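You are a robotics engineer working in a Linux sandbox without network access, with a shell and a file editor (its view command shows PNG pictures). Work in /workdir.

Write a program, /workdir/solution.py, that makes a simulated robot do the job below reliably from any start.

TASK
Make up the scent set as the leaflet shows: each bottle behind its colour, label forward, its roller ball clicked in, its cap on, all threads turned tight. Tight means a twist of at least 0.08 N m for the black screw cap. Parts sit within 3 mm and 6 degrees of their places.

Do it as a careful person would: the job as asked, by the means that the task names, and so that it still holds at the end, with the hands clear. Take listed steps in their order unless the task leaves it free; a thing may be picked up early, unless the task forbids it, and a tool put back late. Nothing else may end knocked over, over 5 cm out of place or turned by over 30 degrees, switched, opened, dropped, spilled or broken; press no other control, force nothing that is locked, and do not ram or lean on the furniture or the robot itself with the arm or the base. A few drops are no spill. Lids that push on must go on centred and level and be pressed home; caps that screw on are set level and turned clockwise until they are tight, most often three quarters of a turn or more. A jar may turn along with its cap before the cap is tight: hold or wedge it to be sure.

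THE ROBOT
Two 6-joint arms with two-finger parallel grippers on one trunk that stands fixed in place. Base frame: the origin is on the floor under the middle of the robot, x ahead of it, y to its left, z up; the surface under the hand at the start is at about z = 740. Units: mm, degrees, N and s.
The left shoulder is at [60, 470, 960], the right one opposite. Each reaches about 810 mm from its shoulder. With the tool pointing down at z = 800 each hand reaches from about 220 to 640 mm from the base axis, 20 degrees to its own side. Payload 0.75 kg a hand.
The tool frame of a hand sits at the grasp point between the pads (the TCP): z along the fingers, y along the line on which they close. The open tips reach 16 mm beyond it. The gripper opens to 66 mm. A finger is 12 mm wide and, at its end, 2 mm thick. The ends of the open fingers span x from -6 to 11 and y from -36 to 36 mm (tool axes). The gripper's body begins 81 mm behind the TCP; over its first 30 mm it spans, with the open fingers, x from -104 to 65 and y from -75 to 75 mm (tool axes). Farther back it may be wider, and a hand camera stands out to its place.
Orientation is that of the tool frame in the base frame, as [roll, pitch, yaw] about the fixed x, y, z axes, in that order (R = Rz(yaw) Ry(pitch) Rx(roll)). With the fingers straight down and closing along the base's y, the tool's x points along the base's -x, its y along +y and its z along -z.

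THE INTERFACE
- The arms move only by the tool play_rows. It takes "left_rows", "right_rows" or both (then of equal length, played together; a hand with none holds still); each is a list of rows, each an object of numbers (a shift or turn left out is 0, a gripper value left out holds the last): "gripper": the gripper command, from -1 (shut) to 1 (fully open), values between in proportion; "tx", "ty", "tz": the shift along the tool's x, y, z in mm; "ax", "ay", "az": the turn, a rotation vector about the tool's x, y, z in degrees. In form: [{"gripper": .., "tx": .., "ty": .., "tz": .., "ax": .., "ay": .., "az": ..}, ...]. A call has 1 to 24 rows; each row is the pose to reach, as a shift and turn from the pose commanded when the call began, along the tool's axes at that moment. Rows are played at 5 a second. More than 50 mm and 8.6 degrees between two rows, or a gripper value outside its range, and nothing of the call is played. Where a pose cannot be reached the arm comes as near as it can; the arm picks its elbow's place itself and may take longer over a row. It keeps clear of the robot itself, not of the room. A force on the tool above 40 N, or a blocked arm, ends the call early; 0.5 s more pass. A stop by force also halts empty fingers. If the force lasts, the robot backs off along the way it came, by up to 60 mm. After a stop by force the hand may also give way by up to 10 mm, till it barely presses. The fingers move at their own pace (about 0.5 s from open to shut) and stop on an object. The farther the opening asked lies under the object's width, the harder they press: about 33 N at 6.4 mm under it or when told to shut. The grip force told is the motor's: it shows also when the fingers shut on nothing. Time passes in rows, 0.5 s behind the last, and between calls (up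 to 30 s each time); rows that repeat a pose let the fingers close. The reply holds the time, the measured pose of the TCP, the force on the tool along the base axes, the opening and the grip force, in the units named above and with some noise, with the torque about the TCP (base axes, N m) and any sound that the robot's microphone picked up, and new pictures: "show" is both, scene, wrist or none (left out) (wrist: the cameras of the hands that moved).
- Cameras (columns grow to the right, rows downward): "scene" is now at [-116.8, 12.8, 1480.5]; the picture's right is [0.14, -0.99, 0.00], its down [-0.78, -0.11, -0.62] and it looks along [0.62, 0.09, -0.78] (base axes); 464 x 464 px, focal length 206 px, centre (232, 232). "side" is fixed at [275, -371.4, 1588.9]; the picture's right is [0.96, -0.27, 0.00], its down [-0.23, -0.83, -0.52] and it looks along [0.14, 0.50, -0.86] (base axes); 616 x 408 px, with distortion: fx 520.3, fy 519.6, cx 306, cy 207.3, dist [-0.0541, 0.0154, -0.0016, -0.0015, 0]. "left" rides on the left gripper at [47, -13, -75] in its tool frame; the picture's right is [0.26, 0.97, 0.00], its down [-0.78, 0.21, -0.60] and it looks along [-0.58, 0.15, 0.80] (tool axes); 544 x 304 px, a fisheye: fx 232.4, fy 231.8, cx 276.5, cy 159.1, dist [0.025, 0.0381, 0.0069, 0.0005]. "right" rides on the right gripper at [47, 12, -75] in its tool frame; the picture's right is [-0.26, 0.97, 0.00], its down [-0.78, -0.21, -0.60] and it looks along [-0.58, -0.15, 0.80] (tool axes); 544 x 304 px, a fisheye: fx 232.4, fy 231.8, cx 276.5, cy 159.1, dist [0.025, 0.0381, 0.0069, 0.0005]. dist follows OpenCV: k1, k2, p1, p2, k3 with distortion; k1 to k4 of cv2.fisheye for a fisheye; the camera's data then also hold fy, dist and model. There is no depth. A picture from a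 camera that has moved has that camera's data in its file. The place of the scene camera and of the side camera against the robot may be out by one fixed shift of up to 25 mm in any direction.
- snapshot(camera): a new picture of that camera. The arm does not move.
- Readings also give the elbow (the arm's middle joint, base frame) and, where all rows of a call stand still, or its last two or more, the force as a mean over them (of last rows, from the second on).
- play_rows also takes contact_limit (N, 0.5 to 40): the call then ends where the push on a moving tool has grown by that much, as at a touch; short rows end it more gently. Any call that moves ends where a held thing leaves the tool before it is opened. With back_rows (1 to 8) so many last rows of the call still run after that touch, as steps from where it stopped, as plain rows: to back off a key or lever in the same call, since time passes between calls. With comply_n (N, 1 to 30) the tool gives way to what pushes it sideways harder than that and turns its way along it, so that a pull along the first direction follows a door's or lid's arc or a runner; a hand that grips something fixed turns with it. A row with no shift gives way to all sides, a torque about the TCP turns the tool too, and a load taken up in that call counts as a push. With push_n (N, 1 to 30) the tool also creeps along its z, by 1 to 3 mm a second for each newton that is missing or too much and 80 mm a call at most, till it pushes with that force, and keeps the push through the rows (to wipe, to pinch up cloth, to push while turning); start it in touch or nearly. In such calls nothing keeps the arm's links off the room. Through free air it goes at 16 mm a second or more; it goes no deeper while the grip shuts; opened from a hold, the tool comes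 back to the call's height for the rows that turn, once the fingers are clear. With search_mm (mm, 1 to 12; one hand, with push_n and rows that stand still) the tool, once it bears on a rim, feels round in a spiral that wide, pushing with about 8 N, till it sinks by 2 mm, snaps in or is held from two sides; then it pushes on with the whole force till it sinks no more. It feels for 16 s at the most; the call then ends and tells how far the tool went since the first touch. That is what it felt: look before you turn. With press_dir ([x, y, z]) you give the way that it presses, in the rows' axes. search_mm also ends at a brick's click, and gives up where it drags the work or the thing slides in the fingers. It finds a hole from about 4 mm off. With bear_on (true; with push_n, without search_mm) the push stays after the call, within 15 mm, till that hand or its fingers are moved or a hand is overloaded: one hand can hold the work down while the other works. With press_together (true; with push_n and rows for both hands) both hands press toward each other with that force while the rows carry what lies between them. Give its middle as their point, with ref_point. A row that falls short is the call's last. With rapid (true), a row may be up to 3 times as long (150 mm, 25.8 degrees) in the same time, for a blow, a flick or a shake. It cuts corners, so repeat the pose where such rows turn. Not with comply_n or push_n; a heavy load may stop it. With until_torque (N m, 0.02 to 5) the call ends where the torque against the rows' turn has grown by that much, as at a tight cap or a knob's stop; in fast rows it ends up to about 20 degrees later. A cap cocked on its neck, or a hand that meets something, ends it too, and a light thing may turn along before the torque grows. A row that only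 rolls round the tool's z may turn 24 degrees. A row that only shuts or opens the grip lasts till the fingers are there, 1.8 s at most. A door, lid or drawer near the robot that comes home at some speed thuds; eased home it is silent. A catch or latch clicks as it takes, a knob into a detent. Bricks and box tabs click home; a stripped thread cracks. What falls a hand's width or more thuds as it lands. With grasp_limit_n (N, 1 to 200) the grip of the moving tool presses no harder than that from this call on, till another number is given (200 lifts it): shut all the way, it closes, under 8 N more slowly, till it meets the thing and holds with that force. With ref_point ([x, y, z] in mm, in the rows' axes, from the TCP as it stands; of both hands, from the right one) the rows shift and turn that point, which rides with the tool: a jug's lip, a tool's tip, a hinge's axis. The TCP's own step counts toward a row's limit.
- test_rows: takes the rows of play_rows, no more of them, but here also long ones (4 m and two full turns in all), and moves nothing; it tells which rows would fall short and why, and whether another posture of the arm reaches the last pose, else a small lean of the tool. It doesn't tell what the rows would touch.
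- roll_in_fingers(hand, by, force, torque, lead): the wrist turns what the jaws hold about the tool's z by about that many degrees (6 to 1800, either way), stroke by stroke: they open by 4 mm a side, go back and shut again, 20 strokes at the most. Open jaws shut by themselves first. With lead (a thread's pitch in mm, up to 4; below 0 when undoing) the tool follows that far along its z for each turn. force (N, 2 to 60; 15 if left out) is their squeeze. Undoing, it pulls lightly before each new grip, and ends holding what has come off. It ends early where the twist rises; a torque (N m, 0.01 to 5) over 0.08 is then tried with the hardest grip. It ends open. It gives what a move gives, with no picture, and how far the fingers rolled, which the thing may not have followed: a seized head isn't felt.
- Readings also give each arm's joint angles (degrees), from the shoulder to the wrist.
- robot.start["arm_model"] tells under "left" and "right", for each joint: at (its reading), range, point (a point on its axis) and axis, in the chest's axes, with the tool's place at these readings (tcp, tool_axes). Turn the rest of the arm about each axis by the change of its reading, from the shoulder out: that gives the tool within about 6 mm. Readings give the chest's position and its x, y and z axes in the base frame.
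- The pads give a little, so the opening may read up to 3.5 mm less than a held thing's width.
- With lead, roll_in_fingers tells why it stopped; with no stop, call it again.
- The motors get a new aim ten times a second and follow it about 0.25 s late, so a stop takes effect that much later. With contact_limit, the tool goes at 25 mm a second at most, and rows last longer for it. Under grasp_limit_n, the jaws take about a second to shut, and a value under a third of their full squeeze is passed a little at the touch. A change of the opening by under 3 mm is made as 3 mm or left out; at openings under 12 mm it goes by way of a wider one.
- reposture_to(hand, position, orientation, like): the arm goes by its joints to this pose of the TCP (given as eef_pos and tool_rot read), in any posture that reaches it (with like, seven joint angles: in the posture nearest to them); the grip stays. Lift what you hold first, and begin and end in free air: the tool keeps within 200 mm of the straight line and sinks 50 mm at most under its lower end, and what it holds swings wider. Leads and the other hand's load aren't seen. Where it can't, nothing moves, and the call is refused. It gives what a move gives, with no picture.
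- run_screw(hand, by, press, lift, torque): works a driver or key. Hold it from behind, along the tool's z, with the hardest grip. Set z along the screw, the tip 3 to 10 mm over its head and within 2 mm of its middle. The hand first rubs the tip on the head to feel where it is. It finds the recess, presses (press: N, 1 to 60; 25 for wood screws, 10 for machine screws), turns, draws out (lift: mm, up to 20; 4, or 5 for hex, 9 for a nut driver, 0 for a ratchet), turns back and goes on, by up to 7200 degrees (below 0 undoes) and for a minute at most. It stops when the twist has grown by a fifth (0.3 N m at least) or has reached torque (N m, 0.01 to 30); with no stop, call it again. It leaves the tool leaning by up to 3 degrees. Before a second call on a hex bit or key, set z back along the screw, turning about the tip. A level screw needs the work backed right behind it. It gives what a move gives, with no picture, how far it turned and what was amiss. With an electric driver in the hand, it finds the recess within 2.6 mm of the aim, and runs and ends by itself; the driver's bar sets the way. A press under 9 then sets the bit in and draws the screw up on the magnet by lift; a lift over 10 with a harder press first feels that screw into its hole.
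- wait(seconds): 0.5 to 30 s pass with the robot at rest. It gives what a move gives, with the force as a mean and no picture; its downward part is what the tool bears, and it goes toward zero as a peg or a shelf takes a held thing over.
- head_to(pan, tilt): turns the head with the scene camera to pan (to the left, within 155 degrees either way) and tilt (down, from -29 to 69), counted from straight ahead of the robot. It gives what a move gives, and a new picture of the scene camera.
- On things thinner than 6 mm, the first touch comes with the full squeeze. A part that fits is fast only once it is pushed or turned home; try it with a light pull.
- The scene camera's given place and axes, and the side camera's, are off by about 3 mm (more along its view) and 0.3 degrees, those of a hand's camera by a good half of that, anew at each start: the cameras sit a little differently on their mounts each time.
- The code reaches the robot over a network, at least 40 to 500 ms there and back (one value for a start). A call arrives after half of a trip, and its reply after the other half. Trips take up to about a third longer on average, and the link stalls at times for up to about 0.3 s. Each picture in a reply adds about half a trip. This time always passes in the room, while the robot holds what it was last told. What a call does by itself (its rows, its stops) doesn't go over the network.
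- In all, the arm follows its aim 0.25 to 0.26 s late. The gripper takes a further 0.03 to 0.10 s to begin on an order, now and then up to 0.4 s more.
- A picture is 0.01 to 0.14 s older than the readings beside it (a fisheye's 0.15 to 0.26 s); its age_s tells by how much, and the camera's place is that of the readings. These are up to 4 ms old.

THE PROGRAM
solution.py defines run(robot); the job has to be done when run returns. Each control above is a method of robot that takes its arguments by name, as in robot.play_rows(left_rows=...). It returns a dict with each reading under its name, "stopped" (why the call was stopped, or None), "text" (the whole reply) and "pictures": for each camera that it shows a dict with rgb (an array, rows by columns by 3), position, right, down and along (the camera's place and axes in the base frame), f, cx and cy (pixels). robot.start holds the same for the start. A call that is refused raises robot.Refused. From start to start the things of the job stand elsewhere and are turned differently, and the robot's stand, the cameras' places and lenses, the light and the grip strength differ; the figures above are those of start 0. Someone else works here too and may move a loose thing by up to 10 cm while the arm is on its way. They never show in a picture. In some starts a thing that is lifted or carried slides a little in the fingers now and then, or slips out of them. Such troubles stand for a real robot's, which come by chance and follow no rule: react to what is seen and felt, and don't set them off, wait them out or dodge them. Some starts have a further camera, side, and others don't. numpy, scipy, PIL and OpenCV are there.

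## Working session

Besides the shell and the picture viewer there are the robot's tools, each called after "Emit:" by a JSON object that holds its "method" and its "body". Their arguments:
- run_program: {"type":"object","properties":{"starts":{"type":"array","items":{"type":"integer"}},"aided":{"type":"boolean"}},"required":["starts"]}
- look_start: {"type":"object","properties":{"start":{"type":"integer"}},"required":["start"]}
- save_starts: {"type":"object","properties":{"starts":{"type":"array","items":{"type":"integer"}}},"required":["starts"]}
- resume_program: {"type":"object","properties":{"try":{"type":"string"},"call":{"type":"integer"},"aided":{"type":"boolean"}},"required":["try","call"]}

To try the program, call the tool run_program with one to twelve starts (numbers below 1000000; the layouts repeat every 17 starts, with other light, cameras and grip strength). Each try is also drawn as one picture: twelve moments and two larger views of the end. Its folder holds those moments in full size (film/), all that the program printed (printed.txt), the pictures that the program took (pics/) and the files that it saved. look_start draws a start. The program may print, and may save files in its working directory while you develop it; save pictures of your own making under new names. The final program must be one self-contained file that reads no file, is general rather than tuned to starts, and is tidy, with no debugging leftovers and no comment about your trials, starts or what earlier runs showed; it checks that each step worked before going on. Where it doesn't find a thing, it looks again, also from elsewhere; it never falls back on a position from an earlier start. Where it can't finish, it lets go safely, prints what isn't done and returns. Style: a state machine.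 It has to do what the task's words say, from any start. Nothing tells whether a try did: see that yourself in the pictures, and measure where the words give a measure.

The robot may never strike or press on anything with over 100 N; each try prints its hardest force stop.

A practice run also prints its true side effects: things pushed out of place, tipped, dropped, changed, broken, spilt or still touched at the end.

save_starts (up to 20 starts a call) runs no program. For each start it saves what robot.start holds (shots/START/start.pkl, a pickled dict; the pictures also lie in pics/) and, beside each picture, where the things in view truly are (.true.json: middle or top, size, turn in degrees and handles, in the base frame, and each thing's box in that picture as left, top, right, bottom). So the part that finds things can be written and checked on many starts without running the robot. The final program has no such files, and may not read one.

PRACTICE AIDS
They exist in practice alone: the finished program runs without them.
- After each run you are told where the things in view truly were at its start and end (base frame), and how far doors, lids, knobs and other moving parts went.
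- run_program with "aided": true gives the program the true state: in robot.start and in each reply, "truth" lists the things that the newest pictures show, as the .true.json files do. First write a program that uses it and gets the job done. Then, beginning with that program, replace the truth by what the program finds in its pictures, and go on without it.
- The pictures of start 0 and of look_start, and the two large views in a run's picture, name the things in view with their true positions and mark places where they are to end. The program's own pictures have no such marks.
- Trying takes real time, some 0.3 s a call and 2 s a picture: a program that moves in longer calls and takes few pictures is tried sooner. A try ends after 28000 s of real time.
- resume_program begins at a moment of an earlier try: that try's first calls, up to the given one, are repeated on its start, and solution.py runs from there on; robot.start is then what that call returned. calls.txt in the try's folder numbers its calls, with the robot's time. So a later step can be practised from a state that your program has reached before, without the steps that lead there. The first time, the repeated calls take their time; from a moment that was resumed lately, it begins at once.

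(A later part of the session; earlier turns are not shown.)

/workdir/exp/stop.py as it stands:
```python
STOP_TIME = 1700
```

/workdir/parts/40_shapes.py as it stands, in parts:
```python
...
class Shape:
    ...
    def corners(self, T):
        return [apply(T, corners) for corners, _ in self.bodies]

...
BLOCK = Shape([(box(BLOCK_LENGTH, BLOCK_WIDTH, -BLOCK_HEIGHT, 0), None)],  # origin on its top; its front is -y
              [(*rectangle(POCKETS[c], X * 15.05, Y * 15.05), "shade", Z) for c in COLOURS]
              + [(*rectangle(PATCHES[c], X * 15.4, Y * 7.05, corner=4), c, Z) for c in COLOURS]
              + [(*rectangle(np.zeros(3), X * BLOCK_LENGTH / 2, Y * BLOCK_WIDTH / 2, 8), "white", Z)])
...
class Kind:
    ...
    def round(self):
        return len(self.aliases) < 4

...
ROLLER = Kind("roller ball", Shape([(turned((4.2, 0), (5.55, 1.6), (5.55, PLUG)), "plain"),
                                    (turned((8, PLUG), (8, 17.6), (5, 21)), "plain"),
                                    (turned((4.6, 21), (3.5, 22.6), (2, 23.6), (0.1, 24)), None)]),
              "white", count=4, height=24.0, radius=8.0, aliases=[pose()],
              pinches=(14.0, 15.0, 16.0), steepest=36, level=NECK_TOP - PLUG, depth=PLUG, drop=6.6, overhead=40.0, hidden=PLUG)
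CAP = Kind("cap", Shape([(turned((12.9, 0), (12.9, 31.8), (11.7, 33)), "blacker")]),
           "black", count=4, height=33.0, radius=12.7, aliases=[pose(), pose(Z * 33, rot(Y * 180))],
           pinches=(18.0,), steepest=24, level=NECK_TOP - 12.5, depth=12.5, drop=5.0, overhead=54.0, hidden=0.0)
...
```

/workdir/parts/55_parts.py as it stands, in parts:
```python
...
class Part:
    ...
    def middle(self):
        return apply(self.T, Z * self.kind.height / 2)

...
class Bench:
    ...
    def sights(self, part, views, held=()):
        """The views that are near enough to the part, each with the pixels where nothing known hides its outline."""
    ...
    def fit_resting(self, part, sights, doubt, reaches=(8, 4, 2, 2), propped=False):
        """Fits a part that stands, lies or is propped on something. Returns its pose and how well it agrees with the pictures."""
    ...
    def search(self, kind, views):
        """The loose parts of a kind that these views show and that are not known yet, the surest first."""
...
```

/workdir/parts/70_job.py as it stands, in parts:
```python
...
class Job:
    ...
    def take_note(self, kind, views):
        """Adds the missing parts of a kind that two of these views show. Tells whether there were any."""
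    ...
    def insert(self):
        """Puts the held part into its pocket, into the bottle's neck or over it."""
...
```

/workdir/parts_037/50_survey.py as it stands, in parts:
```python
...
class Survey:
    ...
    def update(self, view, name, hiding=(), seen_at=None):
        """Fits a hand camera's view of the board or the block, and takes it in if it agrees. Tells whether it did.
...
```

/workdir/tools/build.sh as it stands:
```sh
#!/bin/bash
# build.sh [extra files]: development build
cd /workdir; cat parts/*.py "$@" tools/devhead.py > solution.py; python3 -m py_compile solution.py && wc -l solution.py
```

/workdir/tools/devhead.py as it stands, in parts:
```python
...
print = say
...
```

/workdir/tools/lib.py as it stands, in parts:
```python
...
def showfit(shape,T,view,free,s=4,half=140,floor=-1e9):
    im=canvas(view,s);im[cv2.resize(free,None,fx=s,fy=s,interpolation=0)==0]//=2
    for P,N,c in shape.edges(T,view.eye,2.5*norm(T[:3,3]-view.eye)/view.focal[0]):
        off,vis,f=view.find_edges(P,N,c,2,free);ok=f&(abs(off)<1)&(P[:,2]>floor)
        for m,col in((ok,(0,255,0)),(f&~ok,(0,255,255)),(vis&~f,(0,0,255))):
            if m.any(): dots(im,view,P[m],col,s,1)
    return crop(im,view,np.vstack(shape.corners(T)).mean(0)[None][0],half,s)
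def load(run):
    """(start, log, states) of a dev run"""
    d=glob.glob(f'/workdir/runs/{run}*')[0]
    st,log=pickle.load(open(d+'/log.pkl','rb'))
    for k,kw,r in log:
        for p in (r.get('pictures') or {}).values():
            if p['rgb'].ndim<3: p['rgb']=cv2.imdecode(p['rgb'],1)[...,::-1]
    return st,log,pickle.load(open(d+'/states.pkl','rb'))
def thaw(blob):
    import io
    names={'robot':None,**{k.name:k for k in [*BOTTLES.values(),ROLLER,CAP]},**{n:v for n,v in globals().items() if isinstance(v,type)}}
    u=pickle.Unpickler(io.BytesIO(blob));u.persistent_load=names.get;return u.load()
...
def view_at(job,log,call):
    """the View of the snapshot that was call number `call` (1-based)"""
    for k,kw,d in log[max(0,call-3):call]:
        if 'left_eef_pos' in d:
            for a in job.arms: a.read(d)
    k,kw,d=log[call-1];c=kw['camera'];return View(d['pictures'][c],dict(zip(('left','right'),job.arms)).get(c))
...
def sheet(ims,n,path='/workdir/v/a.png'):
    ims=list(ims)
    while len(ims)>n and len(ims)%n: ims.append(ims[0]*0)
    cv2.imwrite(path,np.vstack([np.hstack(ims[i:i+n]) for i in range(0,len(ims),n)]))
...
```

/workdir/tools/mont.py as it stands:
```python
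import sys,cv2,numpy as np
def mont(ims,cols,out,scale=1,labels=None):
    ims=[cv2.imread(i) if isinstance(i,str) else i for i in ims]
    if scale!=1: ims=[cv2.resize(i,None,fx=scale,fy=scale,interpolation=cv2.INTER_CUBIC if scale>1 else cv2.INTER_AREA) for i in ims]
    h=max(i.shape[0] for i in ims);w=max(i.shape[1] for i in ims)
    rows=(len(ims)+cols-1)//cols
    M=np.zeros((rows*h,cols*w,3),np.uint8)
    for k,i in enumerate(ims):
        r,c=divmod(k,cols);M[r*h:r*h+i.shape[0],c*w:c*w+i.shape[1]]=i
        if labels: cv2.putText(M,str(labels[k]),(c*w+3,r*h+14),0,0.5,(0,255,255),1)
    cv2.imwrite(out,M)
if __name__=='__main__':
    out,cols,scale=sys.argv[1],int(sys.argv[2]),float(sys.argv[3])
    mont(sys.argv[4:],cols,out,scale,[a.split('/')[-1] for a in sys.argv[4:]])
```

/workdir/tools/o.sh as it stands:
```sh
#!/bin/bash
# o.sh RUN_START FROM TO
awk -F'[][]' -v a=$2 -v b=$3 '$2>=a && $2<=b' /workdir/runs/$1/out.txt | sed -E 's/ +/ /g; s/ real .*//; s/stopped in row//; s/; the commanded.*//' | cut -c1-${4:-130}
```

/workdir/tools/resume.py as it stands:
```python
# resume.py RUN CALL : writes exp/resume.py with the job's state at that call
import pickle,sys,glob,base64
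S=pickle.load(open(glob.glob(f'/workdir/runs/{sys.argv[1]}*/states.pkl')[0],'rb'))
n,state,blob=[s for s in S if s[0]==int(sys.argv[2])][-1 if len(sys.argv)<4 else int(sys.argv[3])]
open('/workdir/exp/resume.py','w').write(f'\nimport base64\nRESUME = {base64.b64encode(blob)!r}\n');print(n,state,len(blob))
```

```bash
cd /workdir && cat > /tmp/p.py <<'E'
import sys; sys.path.insert(0,'/workdir/tools')
import lib
from lib import *
lib.print=lambda *a:None
ims=[]
for run in ('046_start257','046_start262','037_start241','037_start249'):
    st,log,S=load(run)
    (a,n,blob),(b,_,after)=[(s,e) for s,e in zip(S,S[1:]) if s[1]=='take_stock'][0]
    job=thaw(blob);calls=[c for c in range(a+1,b+1) if log[c-1][0]=='snapshot' and log[c-1][1]['camera']=='right']
    views=[view_at(job,log,c) for c in calls]
    for v in views: job.survey.update(v,'board',BLOCK.corners(job.bench.block))
    for kind in (CAP,ROLLER):
        F=job.bench.search(kind,views)
        print(run,kind.name,[(p.middle.round().tolist(),round(float(job.bench.fit_resting(p,job.bench.sights(p,views),1,(2,))[1]),2),len(job.bench.sights(p,views))) for p in F])
        for p in F[4:]: ims+=[showfit(CAP.shape,p.T,*s,s=4,half=100) for s in job.bench.sights(p,views)]
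        job.take_note(kind,views)
sheet(ims,5)
E
python3 /tmp/p.py | sed 's/\.0,/,/g; s/\.0\]/]/g'
```

```text
046_start257 cap [([523, -209, 768], 0.72, 3), ([472, -198, 768], 0.7, 3), ([622, -205, 768], 0.67, 3), ([573, -195, 768], 0.68, 3), ([581, 92, 798], 0.55, 1)]
046_start257 roller ball [([567, -130, 768], 0.72, 3), ([611, -128, 768], 0.73, 3)]
046_start262 cap [([575, -123, 769], 0.96, 3), ([626, -134, 768], 0.92, 3), ([526, -137, 769], 0.91, 3), ([475, -127, 769], 0.84, 3), ([477, 75, 797], 0.55, 2)]
046_start262 roller ball [([570, -58, 768], 0.83, 3), ([614, -57, 767], 0.76, 3), ([526, -60, 768], 0.7, 3), ([482, -62, 768], 0.66, 3)]
037_start241 cap [([583, -112, 769], 0.93, 3), ([532, -102, 770], 0.92, 3), ([483, -116, 769], 0.81, 3), ([432, -106, 770], 0.76, 3), ([519, 203, 799], 0.56, 1)]
037_start241 roller ball [([571, -35, 768], 0.78, 3), ([527, -37, 768], 0.75, 3), ([483, -39, 769], 0.71, 3), ([439, -40, 768], 0.58, 3)]
037_start249 cap [([444, -259, 768], 0.98, 3), ([495, -252, 768], 0.96, 3), ([544, -268, 768], 0.95, 3), ([395, -242, 768], 0.87, 3)]
037_start249 roller ball [([542, -191, 768], 0.76, 3), ([454, -182, 768], 0.76, 3), ([410, -177, 768], 0.7, 3), ([498, -185, 769], 0.62, 3)]
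```

View /workdir/v/a.png

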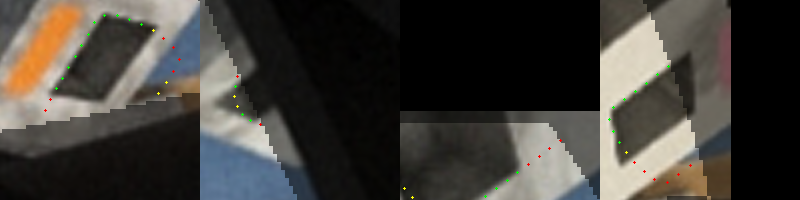

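```bash
cd /workdir && rm -rf runs/047* runs/048*; tools/build.sh exp/resume.py exp/stop.py
```

```text
2377 solution.py
```

Emit:
{"method": "resume_program", "body": {"try": "046_start261", "call": 567, "aided": true}}

```text
start 261: the program ran to its end; ended at 1246 s after 150 calls; force stops 2, the hardest at 40 N; side effects: none; picture: runs/049_start261/film.png
truly, at the start (base frame, mm): marble tester block middle [462.0, 129.0, 770.0], turned 72.0 degrees; pink scent bottle middle [407.0, 361.0, 790.0], turned -91.0 degrees; green scent bottle middle [504.0, 297.0, 790.0], turned -79.0 degrees; purple scent bottle middle [415.0, 287.0, 790.0], turned -75.0 degrees; orange scent bottle middle [496.0, 371.0, 790.0], turned -88.0 degrees; roller ball middle [432.0, -68.0, 768.0], turned -84.0 degrees; black screw cap middle [431.0, -153.0, 765.0], turned -122.0 degrees; roller ball middle [476.0, -64.0, 768.0], turned -84.0 degrees; black screw cap middle [484.0, -159.0, 765.0], turned 80.0 degrees; roller ball middle [520.0, -59.0, 768.0], turned -84.0 degrees; black screw cap middle [530.0, -123.0, 769.0], turned -84.0 degrees; roller ball middle [564.0, -54.0, 768.0], turned -84.0 degrees; black screw cap middle [581.0, -130.0, 769.0], turned -84.0 degrees; blue work board middle [479.0, 118.0, 752.0], turned -84.0 degrees
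truly, at the end (base frame, mm): marble tester block middle [278.0, -24.0, 757.0], turned 91.0 degrees; pink scent bottle middle [269.0, -107.0, 787.0], turned 88.0 degrees; green scent bottle middle [269.0, -52.0, 787.0], turned 88.0 degrees; purple scent bottle middle [268.0, 3.0, 787.0], turned 88.0 degrees; orange scent bottle middle [268.0, 58.0, 787.0], turned 88.0 degrees; black screw cap middle [269.0, -107.0, 829.0], turned -153.0 degrees; black screw cap middle [268.0, 58.0, 829.0], turned -61.0 degrees; black screw cap middle [269.0, -52.0, 829.0], turned 139.0 degrees; roller ball middle [268.0, 58.0, 829.0], turned -7.0 degrees; black screw cap middle [268.0, 3.0, 829.0], turned 153.0 degrees; towel middle [610.0, 571.0, 766.0], its own corners [[626.0, 479.0, 743.0], [672.0, 572.0, 743.0], [650.0, 688.0, 743.0], [566.0, 488.0, 773.0]], 20% lying open; blue work board middle [478.0, 117.0, 752.0], turned -84.0 degrees
```

```bash
cd /workdir && tools/o.sh 049_start261 0 400 120 | grep -vE "twist|== choose|== examine|block " | head -60
```

```text
[0] resumed in choose 965.3
[0] == fetch orange t=965
[4] see cap 0.81 [-0.54 -1.1 -1.03 0. 0. -0. ]
[9] took cap left 23.8 [-7.34 -0.02 -2.3 ] [-7.25 0. -1.29]
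[10] == set_down orange t=997
[14] held 0.77 0.77 [-1.23 -0. 0. -0.06 -1. 0.11]
[16] held 0.78 0.78 [-0.33 0.14 0.09 0. -0.26 -0.11]
[20] == fetch orange t=1008
[22] see cap 1.0 [ 0.38 1.56 -2.23 0. -0. 0. ]
[25] took cap left 23.5 [-12.3 0.02 2.99] [-12.38 0. 0.96]
[26] == set_down orange t=1018
[30] held 1.0 1.0 [-0.72 0.15 -1.48 -0.08 -1.97 0.11]
[31] STOPPED play_rows  3 (left hand): the force on the tool passed its limit at 40 N (the readings are from after the s
[31] Trouble in set_down: the left arm fell short:  3 (left hand): the force on the tool passed its limit at 40 N (the r
[31] == recover orange t=1026
[32] == set_down orange t=1028
[35] held 1.0 1.0 [ 0.02 0.05 -0.09 0.01 0.08 -0.08]
[36] STOPPED play_rows  2 (left hand): the force on the tool passed its limit at 40 N (the readings are from after the s
[36] Trouble in set_down: the left arm fell short:  2 (left hand): the force on the tool passed its limit at 40 N (the r
[36] == recover orange t=1031
[37] == set_down orange t=1033
[42] held 1.0 1.0 [-0.04 0.05 -0.06 0.02 0.35 -0.13]
[44] held 0.7 0.7 [-0.43 0.18 0.98 0.07 2.05 -0.25]
[50] == fetch orange t=1052
[53] see cap 0.96 [ 1.26 1.22 -0.06 0. -14.16 1.03]
[57] took cap left 23.8 [18.57 -0.18 14.58] [18.9 0. 14.88]
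[58] == set_down orange t=1067
[60] held 1.0 1.0 [-1.19 0.18 -1.21 0.03 0.8 0.07]
[62] held 1.0 1.0 [-0.2 0.02 0.18 -0.01 -0.26 0.09]
[66] == fetch orange t=1078
[69] see cap 0.03 [ 2.76 9.64 -0.16 -0. 0.03 4.35]
[69] The cap is not where it was.
[69] == find orange t=1086
[75] found cap [290.8 190.95 751.73] 90 [0.87 0. ]
[75] == fetch orange t=1098
[81] see cap 1.0 [-1.22 2.79 -1.41 0. -0.23 -1.82]
[84] took cap left 23.2 [-8.8 -0.13 26.76] [-9.04 0. 26.38]
[85] == set_down orange t=1123
[88] held 1.0 1.0 [ 0.04 0.37 0.1 -0.36 0.57 -0.45]
[90] held 0.68 0.68 [-0.51 -0.22 0.45 0.07 0.33 0.24]
[94] == fetch orange t=1139
[96] see cap 0.96 [ 2.82 -0.78 0.15 0. -0. 0. ]
[99] took cap left 23.8 [ 0.82 -0.06 30.87] [ 1. -0. 31.]
[100] == insert orange t=1148
[102] held 0.98 0.98 [ 0.1 0.33 -0.19 0.03 -0.08 -0.08]
[102] stack roller ball 0.88 [-0.65 -0.39 -0. ]
[105] held 0.98 0.98 [-0.04 0.13 0.06 -0.38 0.27 -0.05]
[106] lowered [ 0.43 -0.23 3.95] 3.7 1
[108] == screw_cap orange t=1158
[111] stack cap 1.0 [-0.65 0.03 6.76]
[121] == screw_cap orange t=1189
[123] stack cap 0.98 [-0.28 0.64 4.12]
[133] == screw_cap orange t=1215
[135] stack cap 0.95 [-0.4 0.52 1.12]
[141] STOPPED play_rows  13 (left hand): the torque grew by the amount asked
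[148] stack cap 0.67 [-0.51 0.73 0.21]
[148] == finish orange t=1238
```

```bash
cd /workdir && ls && ls parts tools exp && wc -l parts/*.py && cat tools/build.sh && cat tools/devhead.py && cat exp/stop.py && ls runs | tail -20
```

```text
__pycache__
exp
parts
parts_026
parts_037
pics
runs
shots
solution.py
start0
tools
v
exp:
base.py
body.py
cfg.py
common.py
drop.py
e1.py
e10.py
e11.py
e2.py
e3.py
e4.py
e5.py
e6.py
e7.py
e8.py
e9.py
resume.py
stop.py
stress.py

parts:
10_geometry.py
20_arm.py
30_vision.py
40_shapes.py
50_survey.py
55_parts.py
60_plan.py
65_hand.py
70_job.py

tools:
blk0.py
build.sh
cal1.py
cal2.py
cal3.py
cal4.py
cal5.py
calls.py
carve.py
carve2.py
col.py
devhead.py
dimfit.py
dips.py
dips2.py
drift.py
extremes.py
fate.py
fingfit.py
jl.py
kin.py
lib.py
mk_dips.py
mk_held.py
mk_label.py
mk_stack.py
mk_starts.py
mont.py
o.sh
p_dips.py
pics.py
resume.py
sags.py
showlog.py
sub.py
summ.py
t_bias.py
t_bias2.py
t_body.py
t_body2.py
t_body3.py
t_capdip.py
t_caps.py
t_cue.py
t_dips.py
t_drop.py
t_facet.py
t_find.py
t_held.py
t_ik.py
t_ins.py
t_label.py
t_label2.py
t_mask.py
t_move.py
t_plan.py
t_rel.py
t_roller.py
t_search.py
t_slide.py
t_steps.py
t_stock.py
t_survey.py
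top.py
v_explain.py
vis0.py
   113 parts/10_geometry.py
   267 parts/20_arm.py
   226 parts/30_vision.py
   203 parts/40_shapes.py
   133 parts/50_survey.py
   293 parts/55_parts.py
   299 parts/60_plan.py
   270 parts/65_hand.py
   513 parts/70_job.py
  2317 total
#!/bin/bash
# build.sh [extra files]: development build
cd /workdir; cat parts/*.py "$@" tools/devhead.py > solution.py; python3 -m py_compile solution.py && wc -l solution.py


# ================================================================ development harness
import pickle, time, traceback, glob, io, builtins
np.set_printoptions(precision=2, suppress=True, linewidth=200)
OUT = open("out.txt", "w")
LOG, STATES, T0 = [], [], time.time()
def say(*a):
    builtins.print(f"[{len(LOG)}]", *[round(float(x), 2) if isinstance(x, (float, np.floating)) else x for x in a], file=OUT, flush=True)
print = say
cv2.setNumThreads(1)
def packed(d):
    if not d.get("pictures"): return {k: v for k, v in d.items() if k != "truth"}
    opts = [cv2.IMWRITE_JPEG_QUALITY, 96, cv2.IMWRITE_JPEG_SAMPLING_FACTOR, cv2.IMWRITE_JPEG_SAMPLING_FACTOR_444]
    return {**d, "pictures": {c: {**p, "rgb": cv2.imencode(".jpg", np.ascontiguousarray(p["rgb"][..., ::-1]), opts)[1]} for c, p in d["pictures"].items()}}
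class Recorder:
    def __init__(self, robot):
        self._robot, self.start, self.Refused = robot, robot.start, robot.Refused
        self.last = robot.start; self.time = robot.start["time"]
    def __getattr__(self, name):
        def call(**kw):
            try:
                d = getattr(self._robot, name)(**kw)
            except self.Refused as e:
                LOG.append((name, kw, {"refused": str(e)})); say("REFUSED", name, e); raise
            LOG.append((name, kw, packed(d))); self.last = d; self.time = d.get("time", self.time)
            if d.get("stopped"): say("STOPPED", name, d["stopped"][:150])
            if d.get("heard"): say("HEARD", d["heard"])
            return d
        return call
def _named():
    return {"robot": None, **{k.name: k for k in [*BOTTLES.values(), ROLLER, CAP]}, **{n: v for n, v in globals().items() if isinstance(v, type) and v.__module__ == Job.__module__}}
def freeze(job):
    ids = {id(v): k for k, v in _named().items() if v is not None}; ids[id(job.robot)] = "robot"
    f = io.BytesIO(); p = pickle.Pickler(f); p.persistent_id = lambda o: ids.get(id(o)); p.dump(job); return f.getvalue()
def thaw(blob, robot):
    names = {**_named(), "robot": robot}
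    u = pickle.Unpickler(io.BytesIO(blob)); u.persistent_load = names.get; return u.load()
def run(robot):
    rec = Recorder(robot)
    try:
        if globals().get("RESUME") and robot.start["time"] > 1:
            job = thaw(base64.b64decode(RESUME), rec); say("resumed in", job.state, robot.start["time"])
        else:
            job = Job(rec)
        if "experiment" in globals(): return experiment(job, rec)
        while job.state and job.state != globals().get("STOP_AT") and rec.time < globals().get("STOP_TIME", 1e9):
            STATES.append((len(LOG), job.state, freeze(job))); say("==", job.state, job.colour, "t=%.0f" % rec.time, "real %.0f cpu %.0f" % (time.time() - T0, time.process_time()))
            job.step()
    except Exception:
        traceback.print_exc(file=OUT); traceback.print_exc()
    finally:
        OUT.flush()
        try: STATES.append((len(LOG), job.state, freeze(job)))
        except Exception: pass
        pickle.dump((robot.start, LOG), open("log.pkl", "wb")); pickle.dump(STATES, open("states.pkl", "wb"))
STOP_TIME = 1700
043_start332
043_start339
043_start346
043_start357
043_start360
043_start367
043_start372
046_start251
046_start252
046_start253
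046_start254
046_start255
046_start256
046_start257
046_start258
046_start259
046_start260
046_start261
046_start262
049_start261
```

```bash
cd /workdir && cat parts/10_geometry.py parts/20_arm.py
```

```text
import copy
import itertools
import re
from collections import Counter, namedtuple
from dataclasses import dataclass

import cv2
import numpy as np
from scipy.linalg import block_diag
from scipy.spatial.transform import Rotation

# ---------------------------------------------------------------- geometry (mm and degrees)

X, Y, Z = np.eye(3)
RAD = np.pi / 180


def unit(v):
    v = np.asarray(v, float)
    return v / np.maximum(np.linalg.norm(v, axis=-1, keepdims=True), 1e-9)


def norm(v):
    return float(np.linalg.norm(v))


def wrap(angle):
    return (angle + 180) % 360 - 180


def rot(vector):
    """The rotation matrix of a rotation vector."""
    return cv2.Rodrigues(np.asarray(vector, float) * RAD)[0]


def turn_of(R):
    """The rotation vector of a rotation matrix."""
    return Rotation.from_matrix(R[:3, :3]).as_rotvec(degrees=True)


def angle_between(a, b):
    return float(np.degrees(np.arccos(np.clip(unit(a) @ unit(b), -1, 1))))


def swing(a, b):
    """The least rotation that takes the direction a to b."""
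    return rot(unit(np.cross(a, b)) * angle_between(a, b))


def heading_of(v):
    return float(np.degrees(np.arctan2(v[1], v[0])))


def direction(heading):
    return np.array([np.cos(heading * RAD), np.sin(heading * RAD), 0])


def pose(p=(0, 0, 0), R=np.eye(3)):
    T = np.eye(4)
    T[:3, :3], T[:3, 3] = R[:3, :3], p
    return T


def inverse(T):
    return pose(-T[:3, :3].T @ T[:3, 3], T[:3, :3].T)


def apply(T, points):
    return np.asarray(points, float) @ T[:3, :3].T + T[:3, 3]


def shifted(T, shift):
    return pose(T[:3, 3] + shift, T)


def spun(T, angle):
    """T turned about its own z."""
    return T @ pose(R=rot(Z * angle))


def backed(T, distance):
    """T drawn back along its own z."""
    return T @ pose(-Z * distance)


def nudged(T, twist):
    """T shifted by twist[:3] and turned about its own origin by twist[3:], along the outer axes."""
    return pose(T[:3, 3] + twist[:3], rot(twist[3:]) @ T[:3, :3])


def twist_between(A, B):
    """The twist that nudges A into B."""
    return np.r_[B[:3, 3] - A[:3, 3], turn_of(B[:3, :3] @ A[:3, :3].T)]


def upright(p, yaw=0.0):
    return pose(p, rot(Z * yaw))


def tool_down(p, heading, lean=0.0):
    """A tool pose whose camera faces the heading; lean swings the fingers forward from straight down."""
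    return pose(p, rot(Z * heading) @ rot(-Y * lean) @ np.diag([-1.0, 1, -1]))


def ramp(value, low, high):
    """0 at low, 1 at high, in proportion between them."""
    return np.clip((value - low) / (high - low), 0, 1)


class Trouble(Exception):
    """A step did not work out."""


# ---------------------------------------------------------------- the arms

class Arm:
    """One arm. Its joints are springs with dry friction, so the command is led ahead of each joint's aim.

    Poses and joint angles are true ones: the readings plus the offsets that the Survey finds.
    """

    JOINTS = [0, 1, 3, 4, 5, 6]
    STIFFNESS = np.array([65, 240, 230, 15, 40, 10]) * RAD  # N m per degree
    FRICTION = np.array([0.12, 0.9, 0.28, 0.18, 0.25, 0.15])  # how far a sliding joint trails its command, in degrees
    SCATTER = np.array([0.08, 0.22, 0.3, 0.14, 0.2, 0.18])  # of where it comes to rest
    LIMITS = np.array([[-100, 120], [-60, 67], [33, 165], [-120, 120], [20, 120], [-170, 170]])
    FULL_OPENING = 66.0

    def __init__(self, robot, side):
        self.robot, self.side = robot, side
        self.sign = 1 if side == "left" else -1
        start = robot.start
        model = start["arm_model"][side]
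        chest = pose(start["chest position"], np.array(start["chest axes"]).T)
        self._zero = np.array(model["at"])[self.JOINTS]
        self._points = apply(chest, np.array(model["point"])[self.JOINTS])
        self._axes = unit(np.array(model["axis"])[self.JOINTS] @ chest[:3, :3].T)
        self._tool = chest @ pose(model["tcp"], Rotation.from_matrix(np.array(model["tool_axes"]).T).as_matrix())
        self.shoulder = self._points[1]
        self.clockwise = np.eye(6)[5] * np.sign(self._axes[5] @ self._tool[:3, 2])  # a degree of roll, seen from the wrist
        self._points[5], self._axes[5] = self._tool[:3, 3], self._tool[:3, 2] * self.clockwise[5]
        self.offsets, self.sounds = np.zeros(6), ""
        self.read(start)
        self.mount = inverse(self._read_pose) @ camera_pose(start["pictures"][side])
        self.eye = self.mount.copy()
        self.balance = np.ones(3, np.float32)  # the gains of its camera's colours
        self.command, self.in_step = self.reading.copy(), True  # in step: the robot's own command is known to be this one
        self.sag, self.friction = np.zeros(6), self.FRICTION.copy()  # a joint rests at its command - sag -+ friction
        self._own_sag = self.sag.copy()  # as last found in step and in free air
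        self._doubt = np.array([np.diag([1.0, (0.25 * friction) ** 2]) for friction in self.FRICTION])
        self.opening = self.FULL_OPENING

    # kinematics

    def chain(self, q):
        """The tool pose at these joint angles, with each joint's point and axis."""
        R, p = np.eye(3), np.zeros(3)
        points, axes = np.empty((6, 3)), np.empty((6, 3))
        for i, (point, axis) in enumerate(zip(self._points, self._axes)):
            points[i], axes[i] = R @ point + p, R @ axis
            R = R @ rot(axis * (q[i] - self._zero[i]))
            p = points[i] - R @ point
        return pose(p, R) @ self._tool, points, axes

    def forward(self, q):
        return self.chain(q)[0]

    def jacobian(self, q, at=None):
        """The twist of the tool, about the TCP or the point given, for one degree of each joint."""
        T, points, axes = self.chain(q)
        return np.r_[np.cross(axes, (T[:3, 3] if at is None else at) - points).T * RAD, axes.T]

    def refine(self, T, q):
        """The joint angles near q that give the pose T, or None."""
        q = np.array(q, float)
        for _ in range(25):
            now, points, axes = self.chain(q)
            error = twist_between(now, T)
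            if norm(error) < 0.01:
                return q
            J = np.r_[np.cross(axes, now[:3, 3] - points).T * RAD, axes.T]
            step = np.linalg.solve(J.T @ J + 1e-3 * np.eye(6), J.T @ error)
            q += step * min(1, 20 / max(np.abs(step).max(), 1e-9))
        return None

    def solve(self, T):
        """The elbow-up joint angles for T, well inside the joints' ranges, or None."""
        wrist = T[:3, 3] - T[:3, 2] * norm(self._tool[:3, 3] - self._points[4]) - self.shoulder
        upper, fore = norm(self._points[2] - self._points[1]), norm(self._points[4] - self._points[2])
        span = norm(wrist)
        if not 120 < span < upper + fore - 8:
            return None
        crook = np.degrees(np.arccos(300 / upper))
        bend = np.degrees(np.arccos((span ** 2 - upper ** 2 - fore ** 2) / (2 * upper * fore)))
        rise = np.degrees(np.arccos((span ** 2 + upper ** 2 - fore ** 2) / (2 * span * upper)))
        q = np.array([-self.sign * heading_of(wrist), angle_between(wrist, Z) - rise - crook, bend + crook, 0, 0, 0])
        _, _, axes = self.chain(q)
        along, across = -self.sign * axes[3], axes[4]
        q[3] = self.sign * np.degrees(np.arctan2(-T[:3, 2] @ across, T[:3, 2] @ np.cross(across, along)))
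        q[4] = angle_between(along, T[:3, 2])
        now, _, axes = self.chain(q)
        q[5] = wrap(turn_of(T[:3, :3] @ now[:3, :3].T) @ axes[5])
        return self.within_range(self.refine(T, q))

    def within_range(self, q, slack=0.0):
        """These joint angles, or None if one of them is out of its range by more than the slack."""
        fits = q is not None and np.all((q > self.LIMITS[:, 0] - slack) & (q < self.LIMITS[:, 1] + slack))
        return q if fits else None

    # readings

    def read(self, reply):
        key = self.side + "_"
        turn = Rotation.from_euler("xyz", reply[key + "tool_rot"], degrees=True).as_matrix()
        self._read_pose = pose(reply[key + "eef_pos"], turn)
        self.reading = self.joints_for(self._read_pose, np.array(reply[key + "joint angles"])[self.JOINTS])
        self.width = reply[key + "width"]
        self.push = reply[key + "wrist_force"][2]  # how hard the tool presses down
        self.twist = float(-turn[:, 2] @ reply[key + "wrist_torque"])  # how hard it turns clockwise
        self.sounds += str(reply.get("heard") or "")

    def joints_for(self, read_pose, near):
        q = self.refine(read_pose, near)
        return np.array(near, float) if q is None else q

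    @property
    def q(self):
        return self.reading + self.offsets

    @property
    def T(self):
        return self.forward(self.q)

    @property
    def p(self):
        return self.T[:3, 3]

    def bias_for(self, force, at, torque=(0, 0, 0)):
        """How far the command has to lead the joints for the tool to exert this force at a point, and this torque."""
        return self.jacobian(self.q, at).T @ np.r_[np.asarray(force) / RAD / 1000, torque] / self.STIFFNESS

    # motion

    def play(self, commands, opening=None, **options):
        """Sends joint commands as rows. Tells whether all were played, which only a stop that was asked for may prevent."""
        if opening is not None:
            self.opening = float(np.clip(opening, 0, self.FULL_OPENING))
        for first in range(0, len(commands), 24):
            part = commands[first:first + 24]
            back = inverse(self.forward(self.command))
            rows = []
            for command in part:
                step = back @ self.forward(command)
                values = np.r_[step[:3, 3], turn_of(step)].round(4).tolist()
                rows.append(dict(zip(("tx", "ty", "tz", "ax", "ay", "az"), values)))
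                if opening is not None:
                    rows[-1]["gripper"] = 2 * self.opening / self.FULL_OPENING - 1
            reply = self.robot.play_rows(**{self.side + "_rows": rows}, **options)
            self.read(reply)
            self.command = np.array(part[-1])
            if reply["stopped"] or "out of reach" in reply["text"]:
                self.command, self.sag, self.in_step = self.reading.copy(), self._own_sag.copy(), bool(reply["stopped"])
                if "until_torque" in options and not re.search("force on the tool|left the tool|None", str(reply["stopped"])):
                    return False
                raise Trouble(f"the {self.side} arm fell short: {reply['stopped'] or 'out of reach'}")
        return True

    def get_in_step(self):
        """Commands the present pose outright, since rows are only steps from the last command. For free air."""
        command = self.reading + self._own_sag
        T, like = self.forward(command), np.insert(command, 2, 0).tolist()
        angles = Rotation.from_matrix(T[:3, :3]).as_euler("xyz", degrees=True).tolist()
        self.read(self.robot.reposture_to(hand=self.side, position=T[:3, 3].tolist(), orientation=angles, like=like))
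        self.command, self.sag, self.in_step = command, self._own_sag.copy(), True

    def follow(self, path, opening=None, bias=0.0, learn=True):
        """Takes the joints along a path of joint angles, leading each by its friction and by a bias."""
        start = at = self.q
        way, commands = np.zeros(6), []
        for q in np.array(path):
            moving = np.abs(q - at) > 0.02
            way, at = np.where(moving, np.sign(q - at), way), np.where(moving, q, at)
            commands.append(at - self.offsets + self.sag + way * self.friction + bias)
        commands = self._in_short_rows(commands)
        self.play(commands + commands[-1:], opening)
        if learn:
            self._learn_friction(way, norm(self.q - start))

    def shift_command(self, change, pace=8.0, **options):
        """Changes the joints' commands by so many degrees a row, whatever strain they are under. Tells whether it got there."""
        count = int(np.abs(change).max() / pace) + 1
        commands = list(np.linspace(self.command, self.command + change, count + 1)[1:])
        return self.play(commands + commands[-1:], **options)

    def _in_short_rows(self, commands):
        rows, last = [], self.command
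        for command in commands:
            step = twist_between(self.forward(last), self.forward(command))
            count = int(max(norm(step[:3]) / 47, norm(step[3:]) / 8.2, abs(command[5] - last[5]) / 8.2)) + 1
            rows += [last + (command - last) * (i + 1) / count for i in range(count)]
            last = command
        return rows

    def _learn_friction(self, way, travelled):
        """A Kalman step on each joint's sag and friction, which change with the posture."""
        for joint, doubt in enumerate(self._doubt):
            doubt += np.diag([1.0, 0.2 * self.FRICTION[joint]]) ** 2 * (0.015 * travelled + 0.15 * self.SCATTER[joint]) ** 2
            row = np.array([1.0, way[joint]])
            noise = self.SCATTER[joint] + (way[joint] == 0) * 3 * self.FRICTION[joint]
            gain = doubt @ row / (row @ doubt @ row + noise ** 2)
            surprise = self.command[joint] - self.reading[joint] - self.sag[joint] - way[joint] * self.friction[joint]
            self.in_step &= bool(max(abs(surprise) - (way[joint] == 0) * self.FRICTION[joint], abs(self.sag[joint])) < 2.2)
            self.sag[joint] += gain[0] * surprise
            self.friction[joint] += gain[1] * surprise
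            doubt -= np.outer(gain, row @ doubt)
        if self.in_step and travelled > 10:
            self._own_sag = np.clip(self.sag, -1.3, 1.3)

    def line(self, goal, step=40.0, start=None):
        """The joint path of a straight move."""
        q = self.q if start is None else start
        T = self.forward(q)
        twist = twist_between(T, goal)
        count = int(max(norm(twist[:3]) / step, norm(twist[3:]) / 7.5)) + 1
        path = []
        for i in range(count):
            q = self.within_range(self.refine(nudged(T, twist * (i + 1) / count), q), slack=9)
            if q is None:
                raise Trouble(f"the {self.side} arm cannot make a straight move")
            path.append(q)
        return path

    def sweep(self, start, end, step=42.0):
        """The joint path from one posture to another that sags nowhere below its lower end."""
        fine = np.linspace(start, end, 61)
        poses = [self.forward(q) for q in fine]
        path, last, floor = [], poses[0], min(poses[0][2, 3], poses[-1][2, 3])
        for q, T, after in zip(fine[1:], poses[1:], poses[2:] + [None]):
            ahead = None if after is None else twist_between(last, after)
            if ahead is None or norm(ahead[:3]) > step or norm(ahead[3:]) > 7.8:
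                raised = self.refine(shifted(T, Z * (floor - T[2, 3])), q) if T[2, 3] < floor - 1 else None
                path.append(q if raised is None else raised)
                last = T
        return path

    def settle(self, goal, point, within, height, tries=8):
        """Brings a point of the tool to where the goal pose puts it, moving as few joints as will do.

        A joint sticks and then jumps, so a small change is made with a run-up, and as often as it takes to come out right.
        """
        scale = np.array([within, within, height, 1.8, 1.8, 1.5])
        weight = np.array([4, 4, 1, 1, 1, 1])
        aim = apply(goal, point)
        for attempt in range(tries + 1):
            q, now = self.q, apply(self.T, point)
            error = np.r_[aim - now, twist_between(self.T, goal)[3:]] / scale
            if max(norm(error[:2]), abs(error[2]), norm(error[3:5]), abs(error[5])) < 1:
                return True
            J = self.jacobian(q, now) / scale[:, None]
            for joints in ([4], [0], [0, 4], [0, 1, 4], [0, 1, 2, 4], [0, 1, 2, 3, 4, 5]):
                change = np.zeros(6)
                change[joints] = np.linalg.lstsq(J[:, joints] * weight[:, None], error * weight, rcond=None)[0]
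                left = error - J @ change
                if norm(left[:2]) < 0.5 and np.abs(left).max() < 0.8:
                    break
            change *= np.abs(change) > 0.4 * self.SCATTER
            run_up = np.where(np.abs(change) < 1.5 * self.SCATTER, np.sign(change) * 2 * self.SCATTER, 0)
            if attempt < tries:
                self.follow([q - run_up] * 2 + [q + change] if run_up.any() else [q + change])
        return False

    def dipped(self, q, depth):
        """The posture that lies this much lower by the shoulder alone, which leaves the other joints undisturbed."""
        return q - np.eye(6)[1] * depth / self.jacobian(q)[2, 1]

    def rest(self, opening=None):
        """Takes the strain out of the joints where they stand, and moves the fingers."""
        self.follow([self.q], opening, learn=False)
```

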